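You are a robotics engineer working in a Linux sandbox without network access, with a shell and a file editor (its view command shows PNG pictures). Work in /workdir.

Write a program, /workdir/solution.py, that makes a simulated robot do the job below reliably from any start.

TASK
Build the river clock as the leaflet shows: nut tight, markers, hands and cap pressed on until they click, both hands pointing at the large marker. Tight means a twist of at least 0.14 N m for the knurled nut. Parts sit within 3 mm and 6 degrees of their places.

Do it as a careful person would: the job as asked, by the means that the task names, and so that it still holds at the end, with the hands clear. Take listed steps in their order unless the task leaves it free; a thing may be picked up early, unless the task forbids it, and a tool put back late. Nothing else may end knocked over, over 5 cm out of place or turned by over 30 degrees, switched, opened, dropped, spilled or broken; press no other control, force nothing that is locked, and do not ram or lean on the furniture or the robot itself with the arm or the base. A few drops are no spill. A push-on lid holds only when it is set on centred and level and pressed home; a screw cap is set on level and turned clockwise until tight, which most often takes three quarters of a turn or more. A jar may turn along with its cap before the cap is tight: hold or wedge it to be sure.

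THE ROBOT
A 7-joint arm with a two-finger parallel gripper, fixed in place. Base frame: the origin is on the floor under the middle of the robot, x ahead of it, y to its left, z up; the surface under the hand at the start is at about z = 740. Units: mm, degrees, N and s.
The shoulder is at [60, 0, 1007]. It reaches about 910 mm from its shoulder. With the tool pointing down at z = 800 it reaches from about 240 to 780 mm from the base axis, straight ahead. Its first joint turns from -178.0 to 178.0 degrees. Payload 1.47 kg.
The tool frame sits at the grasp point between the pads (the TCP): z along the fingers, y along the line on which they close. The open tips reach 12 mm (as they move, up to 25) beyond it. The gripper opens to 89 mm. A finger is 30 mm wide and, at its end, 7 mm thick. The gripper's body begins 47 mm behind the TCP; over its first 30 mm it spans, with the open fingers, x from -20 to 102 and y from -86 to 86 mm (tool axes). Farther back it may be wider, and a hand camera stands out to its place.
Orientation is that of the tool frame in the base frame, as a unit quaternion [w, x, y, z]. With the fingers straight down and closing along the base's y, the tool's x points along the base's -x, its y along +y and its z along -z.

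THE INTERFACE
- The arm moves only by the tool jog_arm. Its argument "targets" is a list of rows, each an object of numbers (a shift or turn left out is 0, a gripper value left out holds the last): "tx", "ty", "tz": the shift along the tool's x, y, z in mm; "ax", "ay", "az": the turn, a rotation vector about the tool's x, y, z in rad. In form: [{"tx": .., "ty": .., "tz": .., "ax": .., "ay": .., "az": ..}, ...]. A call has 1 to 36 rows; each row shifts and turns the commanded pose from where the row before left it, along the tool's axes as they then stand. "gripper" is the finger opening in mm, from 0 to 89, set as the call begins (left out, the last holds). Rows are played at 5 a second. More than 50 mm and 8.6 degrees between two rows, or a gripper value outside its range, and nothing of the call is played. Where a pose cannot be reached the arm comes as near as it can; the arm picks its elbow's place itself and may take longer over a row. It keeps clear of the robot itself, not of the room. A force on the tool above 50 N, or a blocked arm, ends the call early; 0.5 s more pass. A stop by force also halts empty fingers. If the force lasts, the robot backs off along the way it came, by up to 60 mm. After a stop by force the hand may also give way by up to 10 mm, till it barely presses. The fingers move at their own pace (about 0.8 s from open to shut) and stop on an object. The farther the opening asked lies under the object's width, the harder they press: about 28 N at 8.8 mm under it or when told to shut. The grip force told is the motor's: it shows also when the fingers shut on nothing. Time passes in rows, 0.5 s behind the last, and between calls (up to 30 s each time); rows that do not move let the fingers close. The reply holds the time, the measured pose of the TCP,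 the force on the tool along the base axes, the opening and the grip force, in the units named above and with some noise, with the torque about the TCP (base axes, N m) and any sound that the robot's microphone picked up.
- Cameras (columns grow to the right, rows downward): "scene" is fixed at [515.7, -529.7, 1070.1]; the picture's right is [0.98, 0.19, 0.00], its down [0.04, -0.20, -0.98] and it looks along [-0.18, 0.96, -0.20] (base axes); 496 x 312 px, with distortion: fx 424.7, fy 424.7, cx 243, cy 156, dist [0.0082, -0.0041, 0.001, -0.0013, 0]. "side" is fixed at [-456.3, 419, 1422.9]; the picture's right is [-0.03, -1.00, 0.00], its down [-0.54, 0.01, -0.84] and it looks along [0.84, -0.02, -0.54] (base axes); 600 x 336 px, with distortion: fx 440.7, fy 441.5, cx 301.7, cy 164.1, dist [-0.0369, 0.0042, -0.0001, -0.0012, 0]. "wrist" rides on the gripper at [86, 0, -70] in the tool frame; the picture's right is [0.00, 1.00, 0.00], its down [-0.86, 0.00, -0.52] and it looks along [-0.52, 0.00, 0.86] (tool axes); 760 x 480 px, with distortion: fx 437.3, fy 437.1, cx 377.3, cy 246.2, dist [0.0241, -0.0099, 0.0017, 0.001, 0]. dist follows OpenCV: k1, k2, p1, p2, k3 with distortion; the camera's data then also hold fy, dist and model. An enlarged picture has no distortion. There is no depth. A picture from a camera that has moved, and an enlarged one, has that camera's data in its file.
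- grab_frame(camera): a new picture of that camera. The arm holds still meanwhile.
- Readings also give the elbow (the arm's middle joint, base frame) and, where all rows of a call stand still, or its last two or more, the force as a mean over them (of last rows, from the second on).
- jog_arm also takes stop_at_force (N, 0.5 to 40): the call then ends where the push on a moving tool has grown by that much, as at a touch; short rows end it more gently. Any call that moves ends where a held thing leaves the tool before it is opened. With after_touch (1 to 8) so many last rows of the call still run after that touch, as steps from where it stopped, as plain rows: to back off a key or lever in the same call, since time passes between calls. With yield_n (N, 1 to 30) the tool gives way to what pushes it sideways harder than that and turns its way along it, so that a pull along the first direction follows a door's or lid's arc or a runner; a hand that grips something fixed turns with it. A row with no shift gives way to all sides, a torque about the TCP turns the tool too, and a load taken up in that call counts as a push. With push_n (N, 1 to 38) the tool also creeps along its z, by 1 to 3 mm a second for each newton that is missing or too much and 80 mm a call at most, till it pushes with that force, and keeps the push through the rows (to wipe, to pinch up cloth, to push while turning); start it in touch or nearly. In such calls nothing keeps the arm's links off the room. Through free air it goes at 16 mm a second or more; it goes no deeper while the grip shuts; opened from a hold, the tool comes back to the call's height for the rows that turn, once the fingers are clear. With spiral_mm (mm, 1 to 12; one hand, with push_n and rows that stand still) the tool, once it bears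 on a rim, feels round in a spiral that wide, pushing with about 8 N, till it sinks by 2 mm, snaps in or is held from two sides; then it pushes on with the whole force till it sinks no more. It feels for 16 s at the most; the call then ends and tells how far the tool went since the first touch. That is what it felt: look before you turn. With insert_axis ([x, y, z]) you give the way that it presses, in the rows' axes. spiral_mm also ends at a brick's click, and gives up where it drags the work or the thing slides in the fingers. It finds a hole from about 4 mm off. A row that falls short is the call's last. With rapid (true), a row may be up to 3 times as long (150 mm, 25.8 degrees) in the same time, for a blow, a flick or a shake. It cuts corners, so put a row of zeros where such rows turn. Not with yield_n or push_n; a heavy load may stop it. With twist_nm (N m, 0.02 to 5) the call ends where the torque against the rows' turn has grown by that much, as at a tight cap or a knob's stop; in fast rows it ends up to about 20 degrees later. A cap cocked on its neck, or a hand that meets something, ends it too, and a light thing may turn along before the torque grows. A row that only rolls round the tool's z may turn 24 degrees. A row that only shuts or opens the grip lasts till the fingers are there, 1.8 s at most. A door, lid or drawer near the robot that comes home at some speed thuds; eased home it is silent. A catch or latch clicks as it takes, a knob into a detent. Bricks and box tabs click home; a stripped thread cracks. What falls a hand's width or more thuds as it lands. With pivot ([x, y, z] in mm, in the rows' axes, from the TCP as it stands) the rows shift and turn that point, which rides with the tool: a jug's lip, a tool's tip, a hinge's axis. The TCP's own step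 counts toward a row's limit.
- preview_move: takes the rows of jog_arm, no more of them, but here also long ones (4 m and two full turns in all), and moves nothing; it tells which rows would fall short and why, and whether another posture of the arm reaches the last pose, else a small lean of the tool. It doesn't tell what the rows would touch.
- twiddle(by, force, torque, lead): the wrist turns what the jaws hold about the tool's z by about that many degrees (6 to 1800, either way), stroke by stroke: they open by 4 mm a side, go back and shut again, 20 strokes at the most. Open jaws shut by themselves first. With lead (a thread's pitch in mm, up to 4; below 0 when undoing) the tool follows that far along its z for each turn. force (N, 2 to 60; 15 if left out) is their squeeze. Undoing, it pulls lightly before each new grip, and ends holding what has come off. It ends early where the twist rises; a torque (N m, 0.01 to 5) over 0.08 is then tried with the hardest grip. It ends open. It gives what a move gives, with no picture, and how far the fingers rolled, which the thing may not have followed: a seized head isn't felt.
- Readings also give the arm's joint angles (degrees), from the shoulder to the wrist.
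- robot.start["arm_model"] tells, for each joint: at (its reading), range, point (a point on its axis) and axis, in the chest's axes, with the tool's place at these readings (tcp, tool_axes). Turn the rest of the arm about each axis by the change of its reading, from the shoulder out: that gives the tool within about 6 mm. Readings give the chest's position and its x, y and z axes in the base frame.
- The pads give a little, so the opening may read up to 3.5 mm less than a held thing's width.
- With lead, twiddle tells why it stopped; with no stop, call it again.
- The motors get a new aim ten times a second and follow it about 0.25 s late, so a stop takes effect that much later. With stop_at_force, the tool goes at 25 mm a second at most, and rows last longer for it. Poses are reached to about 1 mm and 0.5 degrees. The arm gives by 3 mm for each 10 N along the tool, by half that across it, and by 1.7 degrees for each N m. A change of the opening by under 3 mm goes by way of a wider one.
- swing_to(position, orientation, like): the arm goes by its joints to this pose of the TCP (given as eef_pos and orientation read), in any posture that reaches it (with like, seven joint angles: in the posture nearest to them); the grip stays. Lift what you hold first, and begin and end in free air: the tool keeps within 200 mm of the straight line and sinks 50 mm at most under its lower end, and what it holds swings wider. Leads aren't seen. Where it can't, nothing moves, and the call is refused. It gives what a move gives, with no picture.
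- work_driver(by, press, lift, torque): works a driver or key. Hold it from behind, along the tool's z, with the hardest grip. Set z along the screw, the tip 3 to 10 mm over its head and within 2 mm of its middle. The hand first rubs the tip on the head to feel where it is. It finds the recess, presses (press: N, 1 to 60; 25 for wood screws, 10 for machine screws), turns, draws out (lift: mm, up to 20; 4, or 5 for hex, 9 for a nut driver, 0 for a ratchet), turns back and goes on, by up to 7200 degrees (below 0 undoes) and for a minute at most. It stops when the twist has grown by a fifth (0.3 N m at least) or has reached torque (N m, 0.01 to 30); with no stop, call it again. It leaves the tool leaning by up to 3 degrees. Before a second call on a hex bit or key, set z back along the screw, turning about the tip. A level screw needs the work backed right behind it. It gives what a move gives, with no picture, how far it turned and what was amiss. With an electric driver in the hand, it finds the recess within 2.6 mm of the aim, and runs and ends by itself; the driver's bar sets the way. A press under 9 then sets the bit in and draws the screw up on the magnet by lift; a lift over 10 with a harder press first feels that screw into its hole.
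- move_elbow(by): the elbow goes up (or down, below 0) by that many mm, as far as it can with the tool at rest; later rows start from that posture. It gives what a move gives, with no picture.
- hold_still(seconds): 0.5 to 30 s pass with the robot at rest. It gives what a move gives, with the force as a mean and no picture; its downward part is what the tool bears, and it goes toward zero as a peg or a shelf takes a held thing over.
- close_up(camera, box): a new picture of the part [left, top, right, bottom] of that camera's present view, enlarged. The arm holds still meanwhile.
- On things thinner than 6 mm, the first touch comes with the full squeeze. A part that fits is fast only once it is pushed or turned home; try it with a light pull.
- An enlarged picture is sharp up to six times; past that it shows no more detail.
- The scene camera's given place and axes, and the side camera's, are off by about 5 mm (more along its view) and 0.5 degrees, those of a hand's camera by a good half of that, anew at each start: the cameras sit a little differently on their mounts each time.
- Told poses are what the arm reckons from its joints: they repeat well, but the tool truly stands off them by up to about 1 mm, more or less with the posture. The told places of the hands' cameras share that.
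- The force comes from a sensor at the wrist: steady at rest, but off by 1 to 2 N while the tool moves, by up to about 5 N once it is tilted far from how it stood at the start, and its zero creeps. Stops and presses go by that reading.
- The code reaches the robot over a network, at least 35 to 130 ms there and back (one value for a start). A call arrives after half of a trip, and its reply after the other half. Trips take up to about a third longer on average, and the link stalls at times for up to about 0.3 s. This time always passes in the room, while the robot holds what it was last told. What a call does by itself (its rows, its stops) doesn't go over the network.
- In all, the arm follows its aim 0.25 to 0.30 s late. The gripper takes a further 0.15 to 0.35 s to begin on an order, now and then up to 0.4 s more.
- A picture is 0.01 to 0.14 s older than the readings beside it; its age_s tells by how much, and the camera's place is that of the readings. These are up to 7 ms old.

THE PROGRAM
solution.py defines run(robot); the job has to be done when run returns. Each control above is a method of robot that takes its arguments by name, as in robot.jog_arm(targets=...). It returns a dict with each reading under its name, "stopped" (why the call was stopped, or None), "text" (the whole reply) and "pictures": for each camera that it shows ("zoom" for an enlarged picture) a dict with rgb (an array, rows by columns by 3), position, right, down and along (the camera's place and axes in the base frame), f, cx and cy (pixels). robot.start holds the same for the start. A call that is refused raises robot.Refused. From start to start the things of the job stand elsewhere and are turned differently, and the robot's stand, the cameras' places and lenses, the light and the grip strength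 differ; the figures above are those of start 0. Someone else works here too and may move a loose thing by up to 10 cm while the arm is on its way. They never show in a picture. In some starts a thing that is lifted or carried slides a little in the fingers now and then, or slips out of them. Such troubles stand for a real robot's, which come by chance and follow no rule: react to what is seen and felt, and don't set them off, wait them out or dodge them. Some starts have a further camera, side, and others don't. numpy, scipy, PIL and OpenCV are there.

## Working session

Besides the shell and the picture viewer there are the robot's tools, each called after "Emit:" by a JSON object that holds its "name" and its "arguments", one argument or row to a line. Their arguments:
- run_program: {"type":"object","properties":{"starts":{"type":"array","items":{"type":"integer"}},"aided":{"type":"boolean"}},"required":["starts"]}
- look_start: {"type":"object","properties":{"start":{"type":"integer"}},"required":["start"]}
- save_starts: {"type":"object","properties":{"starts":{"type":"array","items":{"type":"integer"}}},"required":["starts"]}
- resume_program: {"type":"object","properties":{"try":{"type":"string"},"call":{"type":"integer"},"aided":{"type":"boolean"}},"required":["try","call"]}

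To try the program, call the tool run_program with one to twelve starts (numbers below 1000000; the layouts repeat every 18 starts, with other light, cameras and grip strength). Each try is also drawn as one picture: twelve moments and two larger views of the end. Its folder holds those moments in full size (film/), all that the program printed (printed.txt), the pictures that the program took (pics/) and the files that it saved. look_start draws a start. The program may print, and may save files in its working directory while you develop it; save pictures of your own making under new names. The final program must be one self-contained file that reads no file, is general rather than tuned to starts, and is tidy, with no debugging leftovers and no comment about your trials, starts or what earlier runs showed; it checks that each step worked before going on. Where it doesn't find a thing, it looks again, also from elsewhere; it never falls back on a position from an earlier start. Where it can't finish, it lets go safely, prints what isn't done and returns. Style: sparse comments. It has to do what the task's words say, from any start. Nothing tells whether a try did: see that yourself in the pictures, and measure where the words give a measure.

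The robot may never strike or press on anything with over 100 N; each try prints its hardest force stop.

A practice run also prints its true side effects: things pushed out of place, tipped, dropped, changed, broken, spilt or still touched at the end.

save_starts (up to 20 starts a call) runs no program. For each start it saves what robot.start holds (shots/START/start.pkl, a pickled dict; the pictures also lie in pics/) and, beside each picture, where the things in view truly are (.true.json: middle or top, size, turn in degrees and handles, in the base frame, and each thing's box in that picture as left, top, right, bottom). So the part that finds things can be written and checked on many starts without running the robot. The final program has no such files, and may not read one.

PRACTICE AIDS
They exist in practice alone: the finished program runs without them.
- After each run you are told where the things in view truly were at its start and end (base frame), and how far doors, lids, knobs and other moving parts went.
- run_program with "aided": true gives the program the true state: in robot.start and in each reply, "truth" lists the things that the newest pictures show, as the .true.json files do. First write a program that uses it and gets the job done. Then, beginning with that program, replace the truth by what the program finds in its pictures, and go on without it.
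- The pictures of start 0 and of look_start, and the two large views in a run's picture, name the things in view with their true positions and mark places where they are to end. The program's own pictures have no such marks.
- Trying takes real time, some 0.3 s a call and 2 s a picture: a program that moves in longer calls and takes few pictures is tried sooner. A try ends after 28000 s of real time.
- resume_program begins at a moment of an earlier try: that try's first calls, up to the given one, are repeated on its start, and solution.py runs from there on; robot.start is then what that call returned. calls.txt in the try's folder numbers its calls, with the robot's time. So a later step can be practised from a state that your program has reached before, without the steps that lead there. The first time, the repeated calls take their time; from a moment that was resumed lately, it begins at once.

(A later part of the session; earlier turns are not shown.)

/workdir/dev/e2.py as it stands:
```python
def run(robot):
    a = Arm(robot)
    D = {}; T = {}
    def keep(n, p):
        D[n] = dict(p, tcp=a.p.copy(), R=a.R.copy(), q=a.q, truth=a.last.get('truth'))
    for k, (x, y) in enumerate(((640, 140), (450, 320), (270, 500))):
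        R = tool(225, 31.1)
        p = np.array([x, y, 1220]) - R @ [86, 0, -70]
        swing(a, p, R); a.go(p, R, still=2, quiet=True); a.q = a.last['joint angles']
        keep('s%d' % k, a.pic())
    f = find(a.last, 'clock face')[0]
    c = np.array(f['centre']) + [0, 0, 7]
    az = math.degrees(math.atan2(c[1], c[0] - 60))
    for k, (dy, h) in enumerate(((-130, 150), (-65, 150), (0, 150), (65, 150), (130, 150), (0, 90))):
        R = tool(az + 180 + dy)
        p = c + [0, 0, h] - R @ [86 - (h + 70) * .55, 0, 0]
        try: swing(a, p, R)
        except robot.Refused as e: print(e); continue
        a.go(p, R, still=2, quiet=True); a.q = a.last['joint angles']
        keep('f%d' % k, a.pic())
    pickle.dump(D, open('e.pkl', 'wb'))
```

Emit:
{"name": "run_program", "arguments": {
  "starts": [0,1,2,4,7,9],
  "aided": true
}}

```text
start 0: the program ran to its end; ended at 35 s after 27 calls; force stops 0; side effects: none; picture: runs/007_start0/film.png
truly, at the start (base frame, mm): clock movement middle [204.0, 421.0, 774.0], turned 88.0 degrees; clock face middle [233.0, 632.0, 771.0], turned -24.0 degrees; washer middle [609.0, 173.0, 767.0], turned -123.0 degrees; large hour marker middle [436.0, 348.0, 748.0], turned -147.0 degrees; small hour marker middle [392.0, 399.0, 760.0], turned 54.0 degrees; small hour marker middle [397.0, 321.0, 748.0], turned -147.0 degrees; small hour marker middle [421.0, 153.0, 748.0], turned 34.0 degrees; knurled nut middle [520.0, 394.0, 744.0], turned -71.0 degrees; hour hand middle [666.0, 359.0, 744.0], turned 59.0 degrees; minute hand middle [587.0, 334.0, 744.0], turned -46.0 degrees; center cap middle [541.0, 357.0, 745.0], turned -52.0 degrees; drilled block middle [541.0, 217.0, 753.0], turned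 -33.0 degrees
truly, at the end (base frame, mm): clock movement middle [204.0, 421.0, 774.0], turned 88.0 degrees; clock face middle [233.0, 632.0, 771.0], turned -24.0 degrees; washer middle [609.0, 173.0, 767.0], turned -123.0 degrees; large hour marker middle [436.0, 348.0, 748.0], turned -147.0 degrees; small hour marker middle [392.0, 399.0, 760.0], turned 54.0 degrees; small hour marker middle [397.0, 321.0, 748.0], turned -147.0 degrees; small hour marker middle [421.0, 153.0, 748.0], turned 34.0 degrees; knurled nut middle [520.0, 394.0, 744.0], turned -71.0 degrees; hour hand middle [666.0, 359.0, 744.0], turned 59.0 degrees; minute hand middle [587.0, 334.0, 744.0], turned -46.0 degrees; center cap middle [541.0, 357.0, 745.0], turned -52.0 degrees; drying rest middle [231.0, 627.0, 752.0], turned -36.0 degrees; leaflet middle [570.0, 634.0, 873.0], turned -39.0 degrees
swing [ 613.5  113.5 1115.6] ik [  6.  -2.  -1. 105.  24.  55. -50.] 0.0 got [12.7, -1.7, -7.5, 104.4, 23.5, 55.1, -49.8] [ 0.3 -0.3  0.1] None t 2.6
swing [ 423.5  293.5 1115.6] ik [ 39. -25.  -2. 129.   4.  45.  -9.] 0.0 got [38.0, -24.8, -0.4, 128.6, 5.0, 45.4, -9.7] [ 0.5  0.  -0. ] None t 6.5
swing [ 243.5  473.5 1115.6] ik [ 70. -15.   3. 119. -18.  49.  37.] 0.0 got [67.3, -14.7, 6.0, 118.6, -17.0, 49.6, 36.5] [-0.1  0.6  0.1] None t 10.5
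swing [252.9 603.2 928. ] ik [ 78.  35.  -8.  75.   5.  70. 125.] 0.0 got [77.2, 34.8, -7.1, 75.3, 4.2, 70.3, 125.6] [-0.   0.6 -0.1] None t 14.5
swing [267.5 637.9 928. ] ik [74. 45. -4. 58.  3. 77. 61.] 0.0 got [73.2, 44.9, -2.2, 58.3, 1.4, 76.9, 61.5] [ 0.6  0.  -0.3] None t 18.1
swing [242.2 665.8 928. ] ik [75. 53. -0. 45.  0. 82.  0.] 0.0 got [73.3, 52.7, 3.0, 44.9, -2.2, 82.6, 0.9] [ 0.1 -0.3 -0.6] None t 21.6
swing [206.3 654.6 928. ] ik [ 75.  45.   4.  58.  -3.  77. -61.] 0.0 got [74.4, 44.9, 5.4, 58.5, -3.9, 76.9, -60.5] [ 0.3 -0.4 -0.5] None t 25.1
swing [201.2 617.4 928. ] ik [  72.   35.    8.   75.   -5.   70. -125.] 0.0 got [70.0, 34.7, 10.3, 75.6, -6.2, 70.2, -124.4] [-0.1 -0.3  0. ] None t 28.6
swing [233.5 633.9 868. ] ik [75. 43. -0. 72.  0. 65.  0.] 0.0 got [74.4, 42.9, 0.5, 71.6, -0.3, 65.7, 0.2] [-0.3 -0.3 -0.4] None t 33.4

start 1: the program ran to its end; ended at 32 s after 27 calls; force stops 0; side effects: none; picture: runs/007_start1/film.png
truly, at the start (base frame, mm): clock movement middle [621.0, -61.0, 774.0], turned 46.0 degrees; clock face middle [178.0, 497.0, 771.0], turned -39.0 degrees; washer middle [548.0, 34.0, 767.0], turned -138.0 degrees; large hour marker middle [340.0, 119.0, 748.0], turned 1.0 degrees; small hour marker middle [307.0, 195.0, 748.0], turned -53.0 degrees; small hour marker middle [447.0, 9.0, 748.0], turned 76.0 degrees; small hour marker middle [523.0, 62.0, 758.0], turned -138.0 degrees; knurled nut middle [488.0, 205.0, 744.0], turned 0.0 degrees; hour hand middle [549.0, 147.0, 744.0], turned -84.0 degrees; minute hand middle [699.0, 263.0, 744.0], turned -48.0 degrees; center cap middle [578.0, 225.0, 745.0], turned 81.0 degrees; drying rest middle [174.0, 493.0, 752.0], turned -51.0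 degrees; leaflet middle [582.0, 502.0, 873.0], turned -42.0 degrees
truly, at the end (base frame, mm): clock movement middle [621.0, -61.0, 774.0], turned 46.0 degrees; clock face middle [178.0, 497.0, 771.0], turned -39.0 degrees; washer middle [548.0, 34.0, 767.0], turned -138.0 degrees; large hour marker middle [340.0, 119.0, 748.0], turned 1.0 degrees; small hour marker middle [307.0, 195.0, 748.0], turned -53.0 degrees; small hour marker middle [447.0, 9.0, 748.0], turned 76.0 degrees; small hour marker middle [523.0, 62.0, 758.0], turned -138.0 degrees; knurled nut middle [488.0, 205.0, 744.0], turned 0.0 degrees; hour hand middle [549.0, 147.0, 744.0], turned -84.0 degrees; minute hand middle [699.0, 263.0, 744.0], turned -48.0 degrees; drying rest middle [174.0, 493.0, 752.0], turned -51.0 degrees; leaflet middle [582.0, 502.0, 873.0], turned -42.0 degrees
swing [ 613.5  113.5 1115.6] ik [  6.  -2.  -1. 105.  24.  55. -50.] 0.0 got [28.1, -2.0, -22.7, 104.6, 22.9, 54.7, -49.4] [ 0.1 -1.1  0.4] None t 2.2
swing [ 423.5  293.5 1115.6] ik [ 39. -25.  -2. 129.   4.  45.  -9.] 0.0 got [38.1, -24.7, -0.6, 128.4, 5.1, 45.6, -9.8] [ 1.2  0.  -0. ] None t 5.8
swing [ 243.5  473.5 1115.6] ik [ 70. -15.   3. 119. -18.  49.  37.] 0.0 got [67.3, -14.9, 6.0, 118.9, -16.8, 49.4, 36.5] [-0.5  0.4 -0.3] None t 9.6
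swing [198.9 468.9 928. ] ik [ 76.   6.  -2. 117.   0.  58. 127.] 0.0 got [75.1, 5.9, -1.6, 116.5, 0.1, 57.7, 126.9] [-0.2 -0.5 -0.1] None t 13.4
swing [212.3 504.1 928. ] ik [ 75.  13.  -2. 108.   1.  60.  61.] 0.0 got [73.4, 12.6, -0.2, 107.8, 0.2, 59.5, 61.5] [ 0.1 -0.2  0.4] None t 16.7
swing [186.1 531.1 928. ] ik [ 77.  16.   0. 103.   0.  61.   0.] 0.0 got [72.6, 16.4, 4.4, 102.6, -1.3, 61.0, 0.9] [0.  0.5 0.4] None t 19.9
swing [150.6 518.7 928. ] ik [ 78.  13.   2. 108.  -1.  60. -61.] 0.0 got [75.0, 12.7, 5.5, 107.7, -1.5, 59.6, -60.6] [ 0.2 -0.1  0.6] None t 23.1
swing [146.7 481.3 928. ] ik [  78.    6.    2.  116.   -0.   58. -127.] 0.0 got [68.0, 6.0, 12.0, 116.5, -1.2, 57.7, -125.9] [-0.1 -0.4 -0.1] None t 26.4
swing [178.5 498.9 868. ] ik [ 77.  15.   0. 115.  -0.  50.   0.] 0.0 got [73.4, 14.8, 3.4, 115.4, -1.1, 49.8, 0.9] [-0.2  0.4  0. ] None t 30.8

start 2: the program ran to its end; ended at 36 s after 27 calls; force stops 0; side effects: none; picture: runs/007_start2/film.png
truly, at the start (base frame, mm): clock movement middle [682.0, 228.0, 774.0], turned -141.0 degrees; clock face middle [344.0, 473.0, 771.0], turned -45.0 degrees; washer middle [670.0, -24.0, 767.0], turned -133.0 degrees; large hour marker middle [507.0, 58.0, 748.0], turned 108.0 degrees; small hour marker middle [566.0, 204.0, 748.0], turned 179.0 degrees; small hour marker middle [685.0, 28.0, 748.0], turned 19.0 degrees; small hour marker middle [757.0, 151.0, 748.0], turned 22.0 degrees; knurled nut middle [609.0, 174.0, 744.0], turned -84.0 degrees; hour hand middle [723.0, 170.0, 744.0], turned -31.0 degrees; minute hand middle [810.0, 90.0, 744.0], turned -7.0 degrees; center cap middle [655.0, 85.0, 745.0], turned -156.0 degrees; drilled block middle [611.0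, 31.0, 753.0], turned -43.0 degrees
truly, at the end (base frame, mm): clock movement middle [682.0, 228.0, 774.0], turned -141.0 degrees; clock face middle [344.0, 473.0, 771.0], turned -45.0 degrees; washer middle [670.0, -24.0, 767.0], turned -133.0 degrees; large hour marker middle [507.0, 58.0, 748.0], turned 108.0 degrees; small hour marker middle [566.0, 204.0, 748.0], turned 179.0 degrees; small hour marker middle [685.0, 28.0, 748.0], turned 19.0 degrees; small hour marker middle [757.0, 151.0, 748.0], turned 22.0 degrees; knurled nut middle [609.0, 174.0, 744.0], turned -84.0 degrees; hour hand middle [723.0, 170.0, 744.0], turned -31.0 degrees; minute hand middle [810.0, 90.0, 744.0], turned -7.0 degrees; center cap middle [655.0, 85.0, 745.0], turned -156.0 degrees; drying rest middle [340.0, 469.0, 752.0], turned -57.0 degrees; leaflet middle [669.0, 484.0, 873.0], turned -46.0 degrees
swing [ 613.5  113.5 1115.6] ik [  6.  -2.  -1. 105.  24.  55. -50.] 0.0 got [-1.2, -1.8, 6.1, 104.5, 24.3, 55.0, -50.3] [ 0.2  0.3 -0.6] None t 4.6
swing [ 423.5  293.5 1115.6] ik [ 39. -25.  -2. 129.   4.  45.  -9.] 0.0 got [38.0, -24.9, -0.4, 128.7, 4.9, 45.3, -9.8] [0.4 0.1 0.4] None t 8.3
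swing [ 243.5  473.5 1115.6] ik [ 70. -15.   3. 119. -18.  49.  37.] 0.0 got [67.0, -14.8, 6.2, 118.7, -16.8, 49.6, 36.3] [ 0.2  0.2 -0.1] None t 11.4
swing [355.4 439.9 928. ] ik [ 60.  13.  -5. 107.   1.  60. 126.] 0.0 got [59.7, 13.5, -4.0, 106.7, 1.3, 60.0, 126.2] [ 0.2  0.1 -0.2] None t 16.1
swing [378.8 469.4 928. ] ik [58. 20. -3. 97.  1. 63. 61.] 0.0 got [55.4, 20.7, 0.5, 96.5, -0.3, 63.0, 62.0] [ 0.3  0.5 -0.1] None t 19.5
swing [362. 503. 928.] ik [59. 24. -0. 91. -0. 64. -0.] 0.0 got [59.0, 24.2, 0.1, 91.3, -0.2, 64.5, 0.3] [ 0.1 -0.5 -0.1] None t 22.9
swing [324.4 502.  928. ] ik [ 60.  20.   3.  97.  -1.  63. -61.] 0.0 got [60.8, 20.3, 1.7, 97.1, -0.7, 62.4, -61.3] [-0.4  0.2  0.2] None t 26.2
swing [309.4 467.5 928. ] ik [  58.   13.    5.  107.   -1.   60. -126.] 0.0 got [55.1, 13.5, 7.3, 106.7, -1.9, 59.9, -126.0] [ 0.4 -0.  -0.3] None t 29.7
swing [345.  474.7 868. ] ik [ 59.  22.  -0. 105.  -0.  53.  -0.] 0.0 got [61.5, 22.1, -2.9, 104.8, 1.5, 53.3, -1.1] [ 0.5  0.3 -0.3] None t 34.3

start 4: the program ran to its end; ended at 33 s after 27 calls; force stops 0; side effects: none; picture: runs/007_start4/film.png
truly, at the start (base frame, mm): clock movement middle [742.0, 317.0, 774.0], turned -50.0 degrees; clock face middle [444.0, 517.0, 771.0], turned -29.0 degrees; washer middle [722.0, 70.0, 767.0], turned -135.0 degrees; large hour marker middle [639.0, 153.0, 758.0], turned -135.0 degrees; small hour marker middle [522.0, 150.0, 748.0], turned 9.0 degrees; small hour marker middle [664.0, 1.0, 748.0], turned 164.0 degrees; small hour marker middle [585.0, 62.0, 748.0], turned 106.0 degrees; knurled nut middle [491.0, 228.0, 744.0], turned -123.0 degrees; hour hand middle [758.0, 145.0, 744.0], turned -97.0 degrees; minute hand middle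 [826.0, 233.0, 744.0], turned -53.0 degrees; center cap middle [673.0, 266.0, 745.0], turned -148.0 degrees
truly, at the end (base frame, mm): clock movement middle [742.0, 317.0, 774.0], turned -50.0 degrees; clock face middle [444.0, 517.0, 771.0], turned -29.0 degrees; washer middle [722.0, 70.0, 767.0], turned -135.0 degrees; large hour marker middle [639.0, 153.0, 758.0], turned -135.0 degrees; small hour marker middle [522.0, 150.0, 748.0], turned 9.0 degrees; small hour marker middle [664.0, 1.0, 748.0], turned 164.0 degrees; small hour marker middle [585.0, 62.0, 748.0], turned 106.0 degrees; knurled nut middle [491.0, 228.0, 744.0], turned -123.0 degrees; hour hand middle [758.0, 145.0, 744.0], turned -97.0 degrees; minute hand middle [826.0, 233.0, 744.0], turned -53.0 degrees; center cap middle [673.0, 266.0, 745.0], turned -148.0 degrees; drying rest middle [442.0, 512.0, 752.0], turned -41.0 degrees; leaflet middle [749.0, 555.0, 873.0], turned -47.0 degrees
swing [ 613.5  113.5 1115.6] ik [  6.  -2.  -1. 105.  24.  55. -50.] 0.0 got [-7.3, -1.9, 12.2, 104.6, 24.4, 55.0, -50.0] [-0.4  0.  -0.2] None t 4.6
swing [ 423.5  293.5 1115.6] ik [ 39. -25.  -2. 129.   4.  45.  -9.] 0.0 got [38.4, -24.9, -0.6, 128.7, 4.7, 45.6, -9.6] [-0.9  0.3 -0.1] None t 7.5
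swing [ 243.5  473.5 1115.6] ik [ 70. -15.   3. 119. -18.  50.  37.] 0.0 got [67.4, -14.7, 5.9, 118.5, -16.8, 50.0, 36.4] [-0.6  0.  -0. ] None t 10.4
swing [452.1 483.  928. ] ik [ 57.  32.  -8.  80.   4.  69. 125.] 0.0 got [54.8, 32.0, -5.4, 79.4, 3.1, 68.9, 125.7] [ 0.1 -0.4  0.2] None t 14.2
swing [478.3 510.  928. ] ik [53. 41. -4. 64.  3. 74. 61.] 0.0 got [52.3, 41.5, -2.7, 64.0, 1.7, 74.6, 61.6] [ 0.   0.1 -0.2] None t 17.4
swing [464.9 545.1 928. ] ik [53. 48.  0. 54.  0. 79. -0.] 0.0 got [52.3, 47.8, 2.3, 53.3, -1.9, 78.9, 0.8] [0.4 0.1 0. ] None t 20.6
swing [427.4 547.8 928. ] ik [ 54.  41.   4.  64.  -3.  74. -61.] 0.0 got [52.7, 41.2, 5.7, 64.7, -4.1, 74.2, -60.5] [ 0.2 -0.2  0.1] None t 23.8
swing [409.1 514.9 928. ] ik [  50.   32.    8.   80.   -4.   69. -125.] 0.0 got [49.4, 31.8, 8.7, 80.1, -4.9, 68.2, -124.7] [ 0.1 -0.  -0.1] None t 27.1
swing [445.2 518.6 868. ] ik [53. 40.  0. 76.  0. 64. -0.] 0.0 got [53.5, 40.0, -0.1, 76.4, 0.1, 63.6, 0.0] [-0.1  0.1  0. ] None t 31.6

start 7: the program ran to its end; ended at 31 s after 27 calls; force stops 0; side effects: none; picture: runs/007_start7/film.png
truly, at the start (base frame, mm): clock movement middle [707.0, 228.0, 774.0], turned -159.0 degrees; clock face middle [260.0, 363.0, 771.0], turned -25.0 degrees; washer middle [533.0, -4.0, 767.0], turned -150.0 degrees; large hour marker middle [618.0, 170.0, 748.0], turned -28.0 degrees; small hour marker middle [548.0, 134.0, 748.0], turned 63.0 degrees; small hour marker middle [620.0, 90.0, 748.0], turned -125.0 degrees; small hour marker middle [698.0, 134.0, 748.0], turned 123.0 degrees; knurled nut middle [608.0, 253.0, 744.0], turned 7.0 degrees; hour hand middle [774.0, 335.0, 744.0], turned 0.0 degrees; minute hand middle [686.0, 59.0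, 744.0], turned -23.0 degrees; center cap middle [634.0, 133.0, 745.0], turned -32.0 degrees; drilled block middle [493.0, 67.0, 753.0], turned -60.0 degrees
truly, at the end (base frame, mm): clock movement middle [707.0, 228.0, 774.0], turned -159.0 degrees; clock face middle [260.0, 363.0, 771.0], turned -25.0 degrees; washer middle [533.0, -4.0, 767.0], turned -150.0 degrees; large hour marker middle [618.0, 170.0, 748.0], turned -28.0 degrees; small hour marker middle [548.0, 134.0, 748.0], turned 63.0 degrees; small hour marker middle [620.0, 90.0, 748.0], turned -125.0 degrees; small hour marker middle [698.0, 134.0, 748.0], turned 123.0 degrees; knurled nut middle [608.0, 253.0, 744.0], turned 7.0 degrees; hour hand middle [774.0, 335.0, 744.0], turned 0.0 degrees; minute hand middle [686.0, 59.0, 744.0], turned -23.0 degrees; center cap middle [634.0, 133.0, 745.0], turned -32.0 degrees; drying rest middle [258.0, 358.0, 752.0], turned -37.0 degrees; leaflet middle [616.0, 544.0, 873.0], turned -46.0 degrees; drilled block middle [493.0, 67.0, 753.0], turned -60.0 degrees
swing [ 613.5  113.5 1115.6] ik [  6.  -2.  -1. 105.  24.  55. -50.] 0.0 got [10.0, -1.7, -4.9, 104.4, 23.7, 55.2, -49.6] [ 0.1 -0.4 -0.1] None t 2.9
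swing [ 423.5  293.5 1115.6] ik [ 39. -25.  -2. 129.   4.  45.  -9.] 0.0 got [38.4, -24.9, -0.7, 128.7, 4.7, 45.4, -9.8] [-0.1 -0.2  0.1] None t 5.7
swing [ 243.5  473.5 1115.6] ik [ 70. -15.   3. 119. -18.  49.  37.] 0.0 got [67.7, -14.8, 5.7, 118.8, -17.4, 49.5, 37.0] [-0.3  0.4  0.1] None t 8.8
swing [272.6 330.4 928. ] ik [ 52. -12.   5. 136.   1.  56. 125.] 0.0 got [49.3, -12.3, 7.5, 136.6, 2.1, 55.4, 124.3] [-0.2 -0.5  0.2] None t 12.5
swing [294.9 360.6 928. ] ik [ 56.  -5.   1. 129.   0.  56.  61.] 0.0 got [52.3, -4.7, 4.5, 128.9, 0.5, 55.9, 60.2] [0.6 0.1 0.1] None t 15.8
swing [276.9 393.7 928. ] ik [ 61.  -1.  -0. 125.   0.  56.  -0.] 0.0 got [54.7, -1.2, 6.5, 124.9, 0.0, 56.5, 0.1] [-0.2 -0.1 -0.3] None t 19.0
swing [239.4 391.3 928. ] ik [ 66.  -5.  -1. 129.  -0.  56. -61.] 0.0 got [57.0, -4.9, 8.2, 129.1, 1.0, 55.7, -61.9] [ 0.1 -0.1  0.2] None t 22.2
swing [225.7 356.2 928. ] ik [  70.  -12.   -5.  136.   -1.   56. -125.] 0.0 got [66.2, -12.1, -1.1, 136.5, -0.3, 55.4, -126.1] [0.1 0.1 0.3] None t 25.5
swing [261.  364.8 868. ] ik [ 61.  -2.  -0. 137.   0.  45.  -0.] 0.0 got [54.1, -1.9, 7.1, 136.8, 0.3, 45.0, -0.5] [-0.2 -0.1 -0.1] None t 29.9

start 9: the program ran to its end; ended at 32 s after 27 calls; force stops 0; side effects: none; picture: runs/007_start9/film.png
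truly, at the start (base frame, mm): clock movement middle [690.0, 62.0, 774.0], turned -78.0 degrees; clock face middle [221.0, 460.0, 771.0], turned -47.0 degrees; washer middle [502.0, 57.0, 767.0], turned -140.0 degrees; large hour marker middle [475.0, 180.0, 748.0], turned -128.0 degrees; small hour marker middle [390.0, 56.0, 748.0], turned 145.0 degrees; small hour marker middle [557.0, 32.0, 748.0], turned -66.0 degrees; small hour marker middle [527.0, -24.0, 748.0], turned -13.0 degrees; knurled nut middle [466.0, 225.0, 744.0], turned -175.0 degrees; hour hand middle [562.0, 242.0, 744.0], turned 110.0 degrees; minute hand middle [656.0, 213.0, 744.0], turned 4.0 degrees; center cap middle [497.0, 182.0, 745.0], turned -138.0 degrees; drilled block middle [450.0, 118.0, 753.0], turned -50.0 degrees; leaflet middle [599.0, 477.0, 873.0], turned -47.0 degrees; drying rest middle [217.0, 456.0, 752.0], turned -59.0 degrees
truly, at the end (base frame, mm): clock movement middle [690.0, 62.0, 774.0], turned -78.0 degrees; clock face middle [221.0, 460.0, 771.0], turned -47.0 degrees; washer middle [502.0, 57.0, 767.0], turned -140.0 degrees; large hour marker middle [475.0, 180.0, 748.0], turned -128.0 degrees; small hour marker middle [390.0, 56.0, 748.0], turned 145.0 degrees; small hour marker middle [557.0, 32.0, 748.0], turned -66.0 degrees; small hour marker middle [527.0, -24.0, 748.0], turned -13.0 degrees; knurled nut middle [466.0, 225.0, 744.0], turned -175.0 degrees; hour hand middle [562.0, 242.0, 744.0], turned 110.0 degrees; minute hand middle [656.0, 213.0, 744.0], turned 4.0 degrees; center cap middle [497.0, 182.0, 745.0], turned -138.0 degrees; drying rest middle [217.0, 456.0, 752.0], turned -59.0 degrees; leaflet middle [599.0, 477.0, 873.0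], turned -47.0 degrees; drilled block middle [450.0, 118.0, 753.0], turned -50.0 degrees
swing [ 613.5  113.5 1115.6] ik [  6.  -2.  -1. 105.  24.  55. -50.] 0.0 got [13.9, -1.7, -8.8, 104.3, 23.7, 55.0, -49.8] [ 0.6 -0.4  0.7] None t 2.8
swing [ 423.5  293.5 1115.6] ik [ 39. -25.  -2. 129.   4.  45.  -9.] 0.0 got [38.2, -25.0, -0.5, 128.8, 4.7, 45.3, -9.4] [-0.3  0.1  0.3] None t 5.6
swing [ 243.5  473.5 1115.6] ik [ 70. -15.   3. 119. -18.  50.  37.] 0.0 got [67.2, -14.9, 6.1, 118.9, -16.9, 49.5, 36.6] [-0.2  0.1  0.1] None t 8.6
swing [238.9 429.9 928. ] ik [ 68.   2.  -1. 122.   0.  57. 127.] 0.0 got [57.6, 1.8, 10.0, 121.6, -0.5, 56.8, 127.3] [-0.3 -0.  -0.6] None t 12.5
swing [255.8 463.5 928. ] ik [ 69.   9.  -2. 113.   0.  58.  61.] 0.0 got [63.1, 8.6, 4.1, 113.2, -0.7, 58.3, 61.7] [ 0.1  0.1 -0.3] None t 15.8
swing [232.6 493.  928. ] ik [ 71.  12.  -0. 109.  -0.  59.   0.] 0.0 got [65.1, 12.2, 6.1, 108.4, -1.6, 59.6, 0.9] [-0.1  0.6  0.4] None t 19.1
swing [195.9 484.4 928. ] ik [ 73.   9.   2. 113.  -0.  58. -61.] 0.0 got [65.7, 8.6, 9.1, 113.2, -1.8, 58.3, -60.0] [-0.2 -0.   0.1] None t 22.5
swing [188.3 447.6 928. ] ik [  73.    2.    1.  122.   -0.   57. -127.] 0.0 got [60.9, 1.5, 13.2, 121.9, -0.5, 56.5, -126.3] [ 0.1 -0.1  0.4] None t 25.9
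swing [221.7 461.9 868. ] ik [ 71.  11.  -0. 121.  -0.  48.   0.] 0.0 got [68.1, 10.8, 2.7, 120.9, -0.6, 48.2, 0.4] [-0.1  0.6  0. ] None t 30.5
```

```bash
ls /workdir/runs
```

```text
002_start0
003_start0
004_start0
005_start0
006_start0
007_start0
007_start1
007_start2
007_start4
007_start7
007_start9
```

```bash
cd /workdir; cat > dev/quiet.py <<'EOF'
import builtins
_log = open('log.txt', 'w')
def print(*a, **k):
    builtins.print(*a, file=_log, **k); _log.flush()
EOF
cat dev/lib0.py dev/quiet.py dev/e2.py > solution.py
```

```text
(no output)
```

Emit:
{"name": "run_program", "arguments": {
  "starts": [3,5,6,8,10,11,12,13,14,15,16,17],
  "aided": true
}}

```text
start 3: the program ran to its end; ended at 31 s after 27 calls; force stops 0; side effects: none; picture: runs/008_start3/film.png
truly, at the start (base frame, mm): clock movement middle [739.0, 33.0, 774.0], turned -40.0 degrees; clock face middle [340.0, 561.0, 771.0], turned -6.0 degrees; washer middle [651.0, 70.0, 767.0], turned -135.0 degrees; large hour marker middle [483.0, 191.0, 748.0], turned 19.0 degrees; small hour marker middle [459.0, 162.0, 748.0], turned 14.0 degrees; small hour marker middle [552.0, 237.0, 748.0], turned -169.0 degrees; small hour marker middle [481.0, 130.0, 748.0], turned 25.0 degrees; knurled nut middle [609.0, 271.0, 744.0], turned 175.0 degrees; hour hand middle [651.0, 155.0, 744.0], turned 9.0 degrees; minute hand middle [714.0, 231.0, 744.0], turned 5.0 degrees; center cap middle [674.0, 288.0, 745.0], turned 116.0 degrees; drilled block middle [594.0, 127.0, 753.0], turned -45.0 degrees
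truly, at the end (base frame, mm): clock movement middle [739.0, 33.0, 774.0], turned -40.0 degrees; clock face middle [340.0, 561.0, 771.0], turned -6.0 degrees; washer middle [651.0, 70.0, 767.0], turned -135.0 degrees; large hour marker middle [483.0, 191.0, 748.0], turned 19.0 degrees; small hour marker middle [459.0, 162.0, 748.0], turned 14.0 degrees; small hour marker middle [552.0, 237.0, 748.0], turned -169.0 degrees; small hour marker middle [481.0, 130.0, 748.0], turned 25.0 degrees; knurled nut middle [609.0, 271.0, 744.0], turned 175.0 degrees; hour hand middle [651.0, 155.0, 744.0], turned 9.0 degrees; minute hand middle [714.0, 231.0, 744.0], turned 5.0 degrees; center cap middle [674.0, 288.0, 745.0], turned 116.0 degrees; drying rest middle [340.0, 555.0, 752.0], turned -18.0 degrees; leaflet middle [657.0, 570.0, 873.0], turned -45.0 degrees

start 5: the program ran to its end; ended at 32 s after 27 calls; force stops 0; side effects: none; picture: runs/008_start5/film.png
truly, at the start (base frame, mm): clock movement middle [533.0, 342.0, 774.0], turned -87.0 degrees; clock face middle [169.0, 555.0, 771.0], turned -71.0 degrees; washer middle [545.0, 105.0, 767.0], turned -135.0 degrees; large hour marker middle [412.0, 265.0, 748.0], turned -46.0 degrees; small hour marker middle [339.0, 160.0, 748.0], turned -45.0 degrees; small hour marker middle [491.0, 39.0, 748.0], turned -63.0 degrees; small hour marker middle [379.0, 143.0, 748.0], turned -68.0 degrees; knurled nut middle [359.0, 221.0, 744.0], turned 28.0 degrees; hour hand middle [575.0, 287.0, 744.0], turned -53.0 degrees; minute hand middle [684.0, 237.0, 744.0], turned -14.0 degrees; center cap middle [491.0, 272.0, 745.0], turned -123.0 degrees; drying rest middle [164.0, 553.0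, 752.0], turned -83.0 degrees
truly, at the end (base frame, mm): clock movement middle [533.0, 342.0, 774.0], turned -87.0 degrees; clock face middle [169.0, 555.0, 771.0], turned -71.0 degrees; washer middle [545.0, 105.0, 767.0], turned -135.0 degrees; large hour marker middle [412.0, 265.0, 748.0], turned -46.0 degrees; small hour marker middle [339.0, 160.0, 748.0], turned -45.0 degrees; small hour marker middle [491.0, 39.0, 748.0], turned -63.0 degrees; small hour marker middle [379.0, 143.0, 748.0], turned -68.0 degrees; knurled nut middle [359.0, 221.0, 744.0], turned 28.0 degrees; hour hand middle [575.0, 287.0, 744.0], turned -53.0 degrees; minute hand middle [684.0, 237.0, 744.0], turned -14.0 degrees; center cap middle [491.0, 272.0, 745.0], turned -123.0 degrees; drying rest middle [164.0, 553.0, 752.0], turned -83.0 degrees; leaflet middle [562.0, 540.0, 873.0], turned -45.0 degrees

start 6: the program ran to its end; ended at 31 s after 27 calls; force stops 0; side effects: none; picture: runs/008_start6/film.png
truly, at the start (base frame, mm): clock movement middle [532.0, 261.0, 774.0], turned 167.0 degrees; clock face middle [196.0, 541.0, 771.0], turned -55.0 degrees; washer middle [545.0, 35.0, 767.0], turned -135.0 degrees; large hour marker middle [374.0, 110.0, 748.0], turned 80.0 degrees; small hour marker middle [296.0, 236.0, 748.0], turned 80.0 degrees; small hour marker middle [545.0, 108.0, 748.0], turned 166.0 degrees; small hour marker middle [403.0, 38.0, 748.0], turned 25.0 degrees; knurled nut middle [463.0, 229.0, 744.0], turned -131.0 degrees; hour hand middle [592.0, 186.0, 744.0], turned -36.0 degrees; minute hand middle [628.0, 121.0, 744.0], turned -18.0 degrees; center cap middle [486.0, 173.0, 745.0], turned -70.0 degrees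; drilled block middle [488.0, 92.0, 753.0], turned -45.0 degrees; leaflet middle [608.0, 436.0, 873.0], turned -51.0 degrees
truly, at the end (base frame, mm): clock movement middle [532.0, 261.0, 774.0], turned 167.0 degrees; clock face middle [196.0, 541.0, 771.0], turned -55.0 degrees; washer middle [545.0, 35.0, 767.0], turned -135.0 degrees; large hour marker middle [374.0, 110.0, 748.0], turned 80.0 degrees; small hour marker middle [296.0, 236.0, 748.0], turned 80.0 degrees; small hour marker middle [545.0, 108.0, 748.0], turned 166.0 degrees; small hour marker middle [403.0, 38.0, 748.0], turned 25.0 degrees; knurled nut middle [463.0, 229.0, 744.0], turned -131.0 degrees; hour hand middle [592.0, 186.0, 744.0], turned -36.0 degrees; minute hand middle [628.0, 121.0, 744.0], turned -18.0 degrees; center cap middle [486.0, 173.0, 745.0], turned -70.0 degrees; drying rest middle [192.0, 538.0, 752.0], turned -67.0 degrees; leaflet middle [608.0, 436.0, 873.0], turned -51.0 degrees

start 8: the program ran to its end; ended at 34 s after 27 calls; force stops 0; side effects: none; picture: runs/008_start8/film.png
truly, at the start (base frame, mm): clock movement middle [531.0, 315.0, 774.0], turned 10.0 degrees; clock face middle [125.0, 541.0, 771.0], turned -54.0 degrees; washer middle [510.0, 70.0, 767.0], turned -135.0 degrees; large hour marker middle [426.0, 154.0, 758.0], turned -135.0 degrees; small hour marker middle [277.0, 280.0, 748.0], turned 121.0 degrees; small hour marker middle [540.0, 227.0, 748.0], turned 116.0 degrees; small hour marker middle [385.0, 148.0, 748.0], turned 144.0 degrees; knurled nut middle [428.0, 265.0, 744.0], turned -34.0 degrees; hour hand middle [698.0, 330.0, 744.0], turned 5.0 degrees; minute hand middle [640.0, 294.0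, 744.0], turned -16.0 degrees; center cap middle [316.0, 177.0, 745.0], turned -78.0 degrees; drying rest middle [120.0, 538.0, 752.0], turned -66.0 degrees
truly, at the end (base frame, mm): clock movement middle [531.0, 315.0, 774.0], turned 10.0 degrees; clock face middle [125.0, 541.0, 771.0], turned -54.0 degrees; washer middle [510.0, 70.0, 767.0], turned -135.0 degrees; large hour marker middle [426.0, 154.0, 758.0], turned -135.0 degrees; small hour marker middle [277.0, 280.0, 748.0], turned 121.0 degrees; small hour marker middle [540.0, 227.0, 748.0], turned 116.0 degrees; small hour marker middle [385.0, 148.0, 748.0], turned 144.0 degrees; knurled nut middle [428.0, 265.0, 744.0], turned -34.0 degrees; hour hand middle [698.0, 330.0, 744.0], turned 5.0 degrees; minute hand middle [640.0, 294.0, 744.0], turned -16.0 degrees; center cap middle [316.0, 177.0, 745.0], turned -78.0 degrees; drying rest middle [120.0, 538.0, 752.0], turned -66.0 degrees; leaflet middle [518.0, 580.0, 873.0], turned -46.0 degrees

start 10: the program ran to its end; ended at 30 s after 27 calls; force stops 0; side effects: none; picture: runs/008_start10/film.png
truly, at the start (base frame, mm): clock movement middle [434.0, 197.0, 774.0], turned 126.0 degrees; clock face middle [348.0, 566.0, 771.0], turned -60.0 degrees; washer middle [653.0, 49.0, 767.0], turned -139.0 degrees; large hour marker middle [645.0, 168.0, 748.0], turned -2.0 degrees; small hour marker middle [460.0, 126.0, 748.0], turned 139.0 degrees; small hour marker middle [732.0, 113.0, 748.0], turned 110.0 degrees; small hour marker middle [557.0, 80.0, 748.0], turned -132.0 degrees; knurled nut middle [608.0, 196.0, 744.0], turned 152.0 degrees; hour hand middle [687.0, 199.0, 744.0], turned -79.0 degrees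; minute hand middle [835.0, 172.0, 744.0], turned -26.0 degrees; center cap middle [715.0, 272.0, 745.0], turned 26.0 degrees; drying rest middle [343.0, 563.0, 752.0], turned -72.0 degrees; leaflet middle [699.0, 527.0, 873.0], turned -47.0 degrees; drilled block middle [600.0, 110.0, 753.0], turned -49.0 degrees
truly, at the end (base frame, mm): clock movement middle [434.0, 197.0, 774.0], turned 126.0 degrees; clock face middle [348.0, 566.0, 771.0], turned -60.0 degrees; washer middle [653.0, 49.0, 767.0], turned -139.0 degrees; large hour marker middle [645.0, 168.0, 748.0], turned -2.0 degrees; small hour marker middle [460.0, 126.0, 748.0], turned 139.0 degrees; small hour marker middle [732.0, 113.0, 748.0], turned 110.0 degrees; small hour marker middle [557.0, 80.0, 748.0], turned -132.0 degrees; knurled nut middle [608.0, 196.0, 744.0], turned 152.0 degrees; hour hand middle [687.0, 199.0, 744.0], turned -79.0 degrees; minute hand middle [835.0, 172.0, 744.0], turned -26.0 degrees; center cap middle [715.0, 272.0, 745.0], turned 26.0 degrees; drying rest middle [343.0, 563.0, 752.0], turned -72.0 degrees; leaflet middle [699.0, 527.0, 873.0], turned -47.0 degrees

start 11: the program ran to its end; ended at 33 s after 27 calls; force stops 0; side effects: none; picture: runs/008_start11/film.png
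truly, at the start (base frame, mm): clock movement middle [643.0, 101.0, 774.0], turned 128.0 degrees; clock face middle [278.0, 497.0, 771.0], turned -27.0 degrees; washer middle [600.0, 44.0, 767.0], turned -136.0 degrees; large hour marker middle [447.0, 82.0, 748.0], turned -163.0 degrees; small hour marker middle [455.0, 198.0, 748.0], turned 98.0 degrees; small hour marker middle [585.0, -10.0, 748.0], turned -163.0 degrees; small hour marker middle [517.0, 41.0, 748.0], turned 18.0 degrees; knurled nut middle [555.0, 241.0, 744.0], turned -118.0 degrees; hour hand middle [628.0, 253.0, 744.0], turned 24.0 degrees; minute hand middle [759.0, 242.0, 744.0], turned -52.0 degrees; center cap middle [542.0, 302.0, 745.0], turned 145.0 degrees; drilled block middle [543.0, 102.0, 753.0], turned -46.0 degrees
truly, at the end (base frame, mm): clock movement middle [643.0, 101.0, 774.0], turned 128.0 degrees; clock face middle [278.0, 497.0, 771.0], turned -27.0 degrees; washer middle [600.0, 44.0, 767.0], turned -136.0 degrees; large hour marker middle [447.0, 82.0, 748.0], turned -163.0 degrees; small hour marker middle [455.0, 198.0, 748.0], turned 98.0 degrees; small hour marker middle [585.0, -10.0, 748.0], turned -163.0 degrees; small hour marker middle [517.0, 41.0, 748.0], turned 18.0 degrees; knurled nut middle [555.0, 241.0, 744.0], turned -118.0 degrees; hour hand middle [628.0, 253.0, 744.0], turned 24.0 degrees; minute hand middle [759.0, 242.0, 744.0], turned -52.0 degrees; center cap middle [542.0, 302.0, 745.0], turned 145.0 degrees; drying rest middle [276.0, 492.0, 752.0], turned -39.0 degrees; leaflet middle [547.0, 563.0, 873.0], turned -40.0 degrees

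start 12: the program ran to its end; ended at 35 s after 27 calls; force stops 0; side effects: none; picture: runs/008_start12/film.png
truly, at the start (base frame, mm): clock movement middle [627.0, 208.0, 774.0], turned -35.0 degrees; clock face middle [234.0, 389.0, 771.0], turned -23.0 degrees; washer middle [616.0, 35.0, 767.0], turned -135.0 degrees; large hour marker middle [421.0, 139.0, 748.0], turned 139.0 degrees; small hour marker middle [578.0, 153.0, 748.0], turned -155.0 degrees; small hour marker middle [528.0, 4.0, 748.0], turned 161.0 degrees; small hour marker middle [693.0, -8.0, 748.0], turned -109.0 degrees; knurled nut middle [446.0, 182.0, 744.0], turned 53.0 degrees; hour hand middle [684.0, 169.0, 744.0], turned -56.0 degrees; minute hand middle [727.0, 231.0, 744.0], turned 1.0 degrees; center cap middle [620.0, 121.0, 745.0], turned 10.0 degrees; drying rest middle [231.0, 384.0, 752.0], turned -35.0 degrees; leaflet middle [622.0, 511.0, 873.0], turned -38.0 degrees
truly, at the end (base frame, mm): clock movement middle [627.0, 208.0, 774.0], turned -35.0 degrees; clock face middle [234.0, 389.0, 771.0], turned -23.0 degrees; washer middle [616.0, 35.0, 767.0], turned -135.0 degrees; large hour marker middle [421.0, 139.0, 748.0], turned 139.0 degrees; small hour marker middle [578.0, 153.0, 748.0], turned -155.0 degrees; small hour marker middle [528.0, 4.0, 748.0], turned 161.0 degrees; small hour marker middle [693.0, -8.0, 748.0], turned -109.0 degrees; knurled nut middle [446.0, 182.0, 744.0], turned 53.0 degrees; hour hand middle [684.0, 169.0, 744.0], turned -56.0 degrees; minute hand middle [727.0, 231.0, 744.0], turned 1.0 degrees; center cap middle [620.0, 121.0, 745.0], turned 10.0 degrees; drying rest middle [231.0, 384.0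, 752.0], turned -35.0 degrees; leaflet middle [622.0, 511.0, 873.0], turned -38.0 degrees

start 13: the program ran to its end; ended at 33 s after 27 calls; force stops 0; side effects: none; picture: runs/008_start13/film.png
truly, at the start (base frame, mm): clock movement middle [785.0, 99.0, 774.0], turned -24.0 degrees; clock face middle [227.0, 562.0, 771.0], turned -10.0 degrees; washer middle [598.0, 105.0, 767.0], turned -138.0 degrees; large hour marker middle [606.0, 290.0, 748.0], turned 17.0 degrees; small hour marker middle [515.0, 283.0, 748.0], turned 141.0 degrees; small hour marker middle [593.0, 199.0, 748.0], turned -62.0 degrees; small hour marker middle [506.0, 108.0, 748.0], turned 97.0 degrees; knurled nut middle [548.0, 313.0, 744.0], turned -139.0 degrees; hour hand middle [572.0, 243.0, 744.0], turned -60.0 degrees; minute hand middle [682.0, 140.0, 744.0], turned -62.0 degrees; center cap middle [611.0, 335.0, 745.0], turned 150.0 degrees; drying rest middle [226.0, 556.0, 752.0], turned -22.0 degrees; drilled block middle [544.0, 165.0, 753.0], turned -48.0 degrees
truly, at the end (base frame, mm): clock movement middle [785.0, 99.0, 774.0], turned -24.0 degrees; clock face middle [227.0, 562.0, 771.0], turned -10.0 degrees; washer middle [598.0, 105.0, 767.0], turned -138.0 degrees; large hour marker middle [606.0, 290.0, 748.0], turned 17.0 degrees; small hour marker middle [515.0, 283.0, 748.0], turned 141.0 degrees; small hour marker middle [593.0, 199.0, 748.0], turned -62.0 degrees; small hour marker middle [506.0, 108.0, 748.0], turned 97.0 degrees; knurled nut middle [548.0, 313.0, 744.0], turned -139.0 degrees; hour hand middle [572.0, 243.0, 744.0], turned -60.0 degrees; minute hand middle [682.0, 140.0, 744.0], turned -62.0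 degrees; center cap middle [611.0, 335.0, 745.0], turned 150.0 degrees; drying rest middle [226.0, 556.0, 752.0], turned -22.0 degrees; leaflet middle [594.0, 595.0, 873.0], turned -46.0 degrees

start 14: the program ran to its end; ended at 34 s after 27 calls; force stops 0; side effects: none; picture: runs/008_start14/film.png
truly, at the start (base frame, mm): clock movement middle [499.0, 338.0, 774.0], turned 114.0 degrees; clock face middle [178.0, 566.0, 771.0], turned -15.0 degrees; washer middle [392.0, 68.0, 767.0], turned -133.0 degrees; large hour marker middle [401.0, 334.0, 748.0], turned -143.0 degrees; small hour marker middle [374.0, 300.0, 748.0], turned -76.0 degrees; small hour marker middle [335.0, 121.0, 758.0], turned -133.0 degrees; small hour marker middle [392.0, 216.0, 748.0], turned 99.0 degrees; knurled nut middle [339.0, 256.0, 744.0], turned -32.0 degrees; hour hand middle [637.0, 366.0, 744.0], turned 29.0 degrees; minute hand middle [592.0, 309.0, 744.0], turned -70.0 degrees; center cap middle [488.0, 261.0, 745.0], turned -142.0 degrees; drilled block middle [333.0, 123.0, 753.0], turned -43.0 degrees; leaflet middle [491.0, 600.0, 873.0], turned -46.0 degrees
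truly, at the end (base frame, mm): clock movement middle [499.0, 338.0, 774.0], turned 114.0 degrees; clock face middle [178.0, 566.0, 771.0], turned -15.0 degrees; washer middle [392.0, 68.0, 767.0], turned -133.0 degrees; large hour marker middle [401.0, 334.0, 748.0], turned -143.0 degrees; small hour marker middle [374.0, 300.0, 748.0], turned -76.0 degrees; small hour marker middle [335.0, 121.0, 758.0], turned -133.0 degrees; small hour marker middle [392.0, 216.0, 748.0], turned 99.0 degrees; knurled nut middle [339.0, 256.0, 744.0], turned -32.0 degrees; hour hand middle [637.0, 366.0, 744.0], turned 29.0 degrees; minute hand middle [592.0, 309.0, 744.0], turned -70.0 degrees; center cap middle [488.0, 261.0, 745.0], turned -142.0 degrees; drying rest middle [176.0, 561.0, 752.0], turned -27.0 degrees; leaflet middle [491.0, 600.0, 873.0], turned -46.0 degrees

start 15: the program ran to its end; ended at 33 s after 27 calls; force stops 0; side effects: none; picture: runs/008_start15/film.png
truly, at the start (base frame, mm): clock movement middle [645.0, -50.0, 774.0], turned -121.0 degrees; clock face middle [256.0, 428.0, 771.0], turned -43.0 degrees; washer middle [581.0, -1.0, 767.0], turned -135.0 degrees; large hour marker middle [380.0, 111.0, 748.0], turned -169.0 degrees; small hour marker middle [313.0, 182.0, 748.0], turned -17.0 degrees; small hour marker middle [474.0, 40.0, 746.0], turned -46.0 degrees; small hour marker middle [579.0, 241.0, 748.0], turned -27.0 degrees; knurled nut middle [520.0, 188.0, 744.0], turned 159.0 degrees; hour hand middle [653.0, 294.0, 744.0], turned -21.0 degrees; minute hand middle [677.0, 64.0, 744.0], turned -58.0 degrees; center cap middle [554.0, 273.0, 745.0], turned -173.0 degrees; drilled block middle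 [523.0, 57.0, 753.0], turned -45.0 degrees
truly, at the end (base frame, mm): clock movement middle [645.0, -50.0, 774.0], turned -121.0 degrees; clock face middle [256.0, 428.0, 771.0], turned -43.0 degrees; washer middle [581.0, -1.0, 767.0], turned -135.0 degrees; large hour marker middle [380.0, 111.0, 748.0], turned -169.0 degrees; small hour marker middle [313.0, 182.0, 748.0], turned -17.0 degrees; small hour marker middle [474.0, 40.0, 746.0], turned -46.0 degrees; small hour marker middle [579.0, 241.0, 748.0], turned -27.0 degrees; knurled nut middle [520.0, 188.0, 744.0], turned 159.0 degrees; hour hand middle [653.0, 294.0, 744.0], turned -21.0 degrees; minute hand middle [677.0, 64.0, 744.0], turned -58.0 degrees; center cap middle [554.0, 273.0, 745.0], turned -173.0 degrees; drying rest middle [252.0, 424.0, 752.0], turned -55.0 degrees; leaflet middle [495.0, 547.0, 873.0], turned -46.0 degrees

start 16: the program ran to its end; ended at 23 s after 19 calls; force stops 0; side effects: none; picture: runs/008_start16/film.png
truly, at the start (base frame, mm): clock movement middle [645.0, 103.0, 774.0], turned 37.0 degrees; clock face middle [313.0, 674.0, 771.0], turned -25.0 degrees; washer middle [616.0, 176.0, 767.0], turned -135.0 degrees; large hour marker middle [532.0, 260.0, 758.0], turned -135.0 degrees; small hour marker middle [426.0, 287.0, 748.0], turned -16.0 degrees; small hour marker middle [701.0, 231.0, 748.0], turned -62.0 degrees; small hour marker middle [466.0, 254.0, 748.0], turned 88.0 degrees; knurled nut middle [639.0, 398.0, 744.0], turned 148.0 degrees; hour hand middle [650.0, 326.0, 744.0], turned -84.0 degrees; minute hand middle [753.0, 403.0, 744.0], turned -16.0 degrees; center cap middle [532.0, 343.0, 745.0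], turned -136.0 degrees; drying rest middle [310.0, 669.0, 752.0], turned -37.0 degrees
truly, at the end (base frame, mm): clock movement middle [645.0, 103.0, 774.0], turned 37.0 degrees; clock face middle [313.0, 674.0, 771.0], turned -25.0 degrees; washer middle [616.0, 176.0, 767.0], turned -135.0 degrees; large hour marker middle [532.0, 260.0, 758.0], turned -135.0 degrees; small hour marker middle [426.0, 287.0, 748.0], turned -16.0 degrees; small hour marker middle [701.0, 231.0, 748.0], turned -62.0 degrees; small hour marker middle [466.0, 254.0, 748.0], turned 88.0 degrees; knurled nut middle [639.0, 398.0, 744.0], turned 148.0 degrees; hour hand middle [650.0, 326.0, 744.0], turned -84.0 degrees; minute hand middle [753.0, 403.0, 744.0], turned -16.0 degrees; center cap middle [532.0, 343.0, 745.0], turned -136.0 degrees; drying rest middle [310.0, 669.0, 752.0], turned -37.0 degrees; leaflet middle [645.0, 659.0, 873.0], turned -45.0 degrees

start 17: the program ran to its end; ended at 34 s after 27 calls; force stops 0; side effects: none; picture: runs/008_start17/film.png
truly, at the start (base frame, mm): clock movement middle [303.0, 197.0, 774.0], turned -124.0 degrees; clock face middle [196.0, 524.0, 771.0], turned -18.0 degrees; washer middle [510.0, 70.0, 767.0], turned -135.0 degrees; large hour marker middle [522.0, 183.0, 748.0], turned -93.0 degrees; small hour marker middle [438.0, 232.0, 748.0], turned -31.0 degrees; small hour marker middle [608.0, 99.0, 748.0], turned 157.0 degrees; small hour marker middle [539.0, 125.0, 748.0], turned -178.0 degrees; knurled nut middle [474.0, 299.0, 744.0], turned -60.0 degrees; hour hand middle [591.0, 222.0, 744.0], turned -146.0 degrees; minute hand middle [641.0, 189.0, 744.0], turned -36.0 degrees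; center cap middle [489.0, 238.0, 745.0], turned 29.0 degrees; drying rest middle [195.0, 518.0, 752.0], turned -30.0 degrees; drilled block middle [453.0, 127.0, 753.0], turned -45.0 degrees; leaflet middle [559.0, 522.0, 873.0], turned -48.0 degrees
truly, at the end (base frame, mm): clock movement middle [303.0, 197.0, 774.0], turned -124.0 degrees; clock face middle [196.0, 524.0, 771.0], turned -18.0 degrees; washer middle [510.0, 70.0, 767.0], turned -135.0 degrees; large hour marker middle [522.0, 183.0, 748.0], turned -93.0 degrees; small hour marker middle [438.0, 232.0, 748.0], turned -31.0 degrees; small hour marker middle [608.0, 99.0, 748.0], turned 157.0 degrees; small hour marker middle [539.0, 125.0, 748.0], turned -178.0 degrees; knurled nut middle [474.0, 299.0, 744.0], turned -60.0 degrees; hour hand middle [591.0, 222.0, 744.0], turned -146.0 degrees; minute hand middle [641.0, 189.0, 744.0], turned -36.0 degrees; center cap middle [489.0, 238.0, 745.0], turned 29.0 degrees; drying rest middle [195.0, 518.0, 752.0], turned -30.0 degrees; leaflet middle [559.0, 522.0, 873.0], turned -48.0 degrees
```

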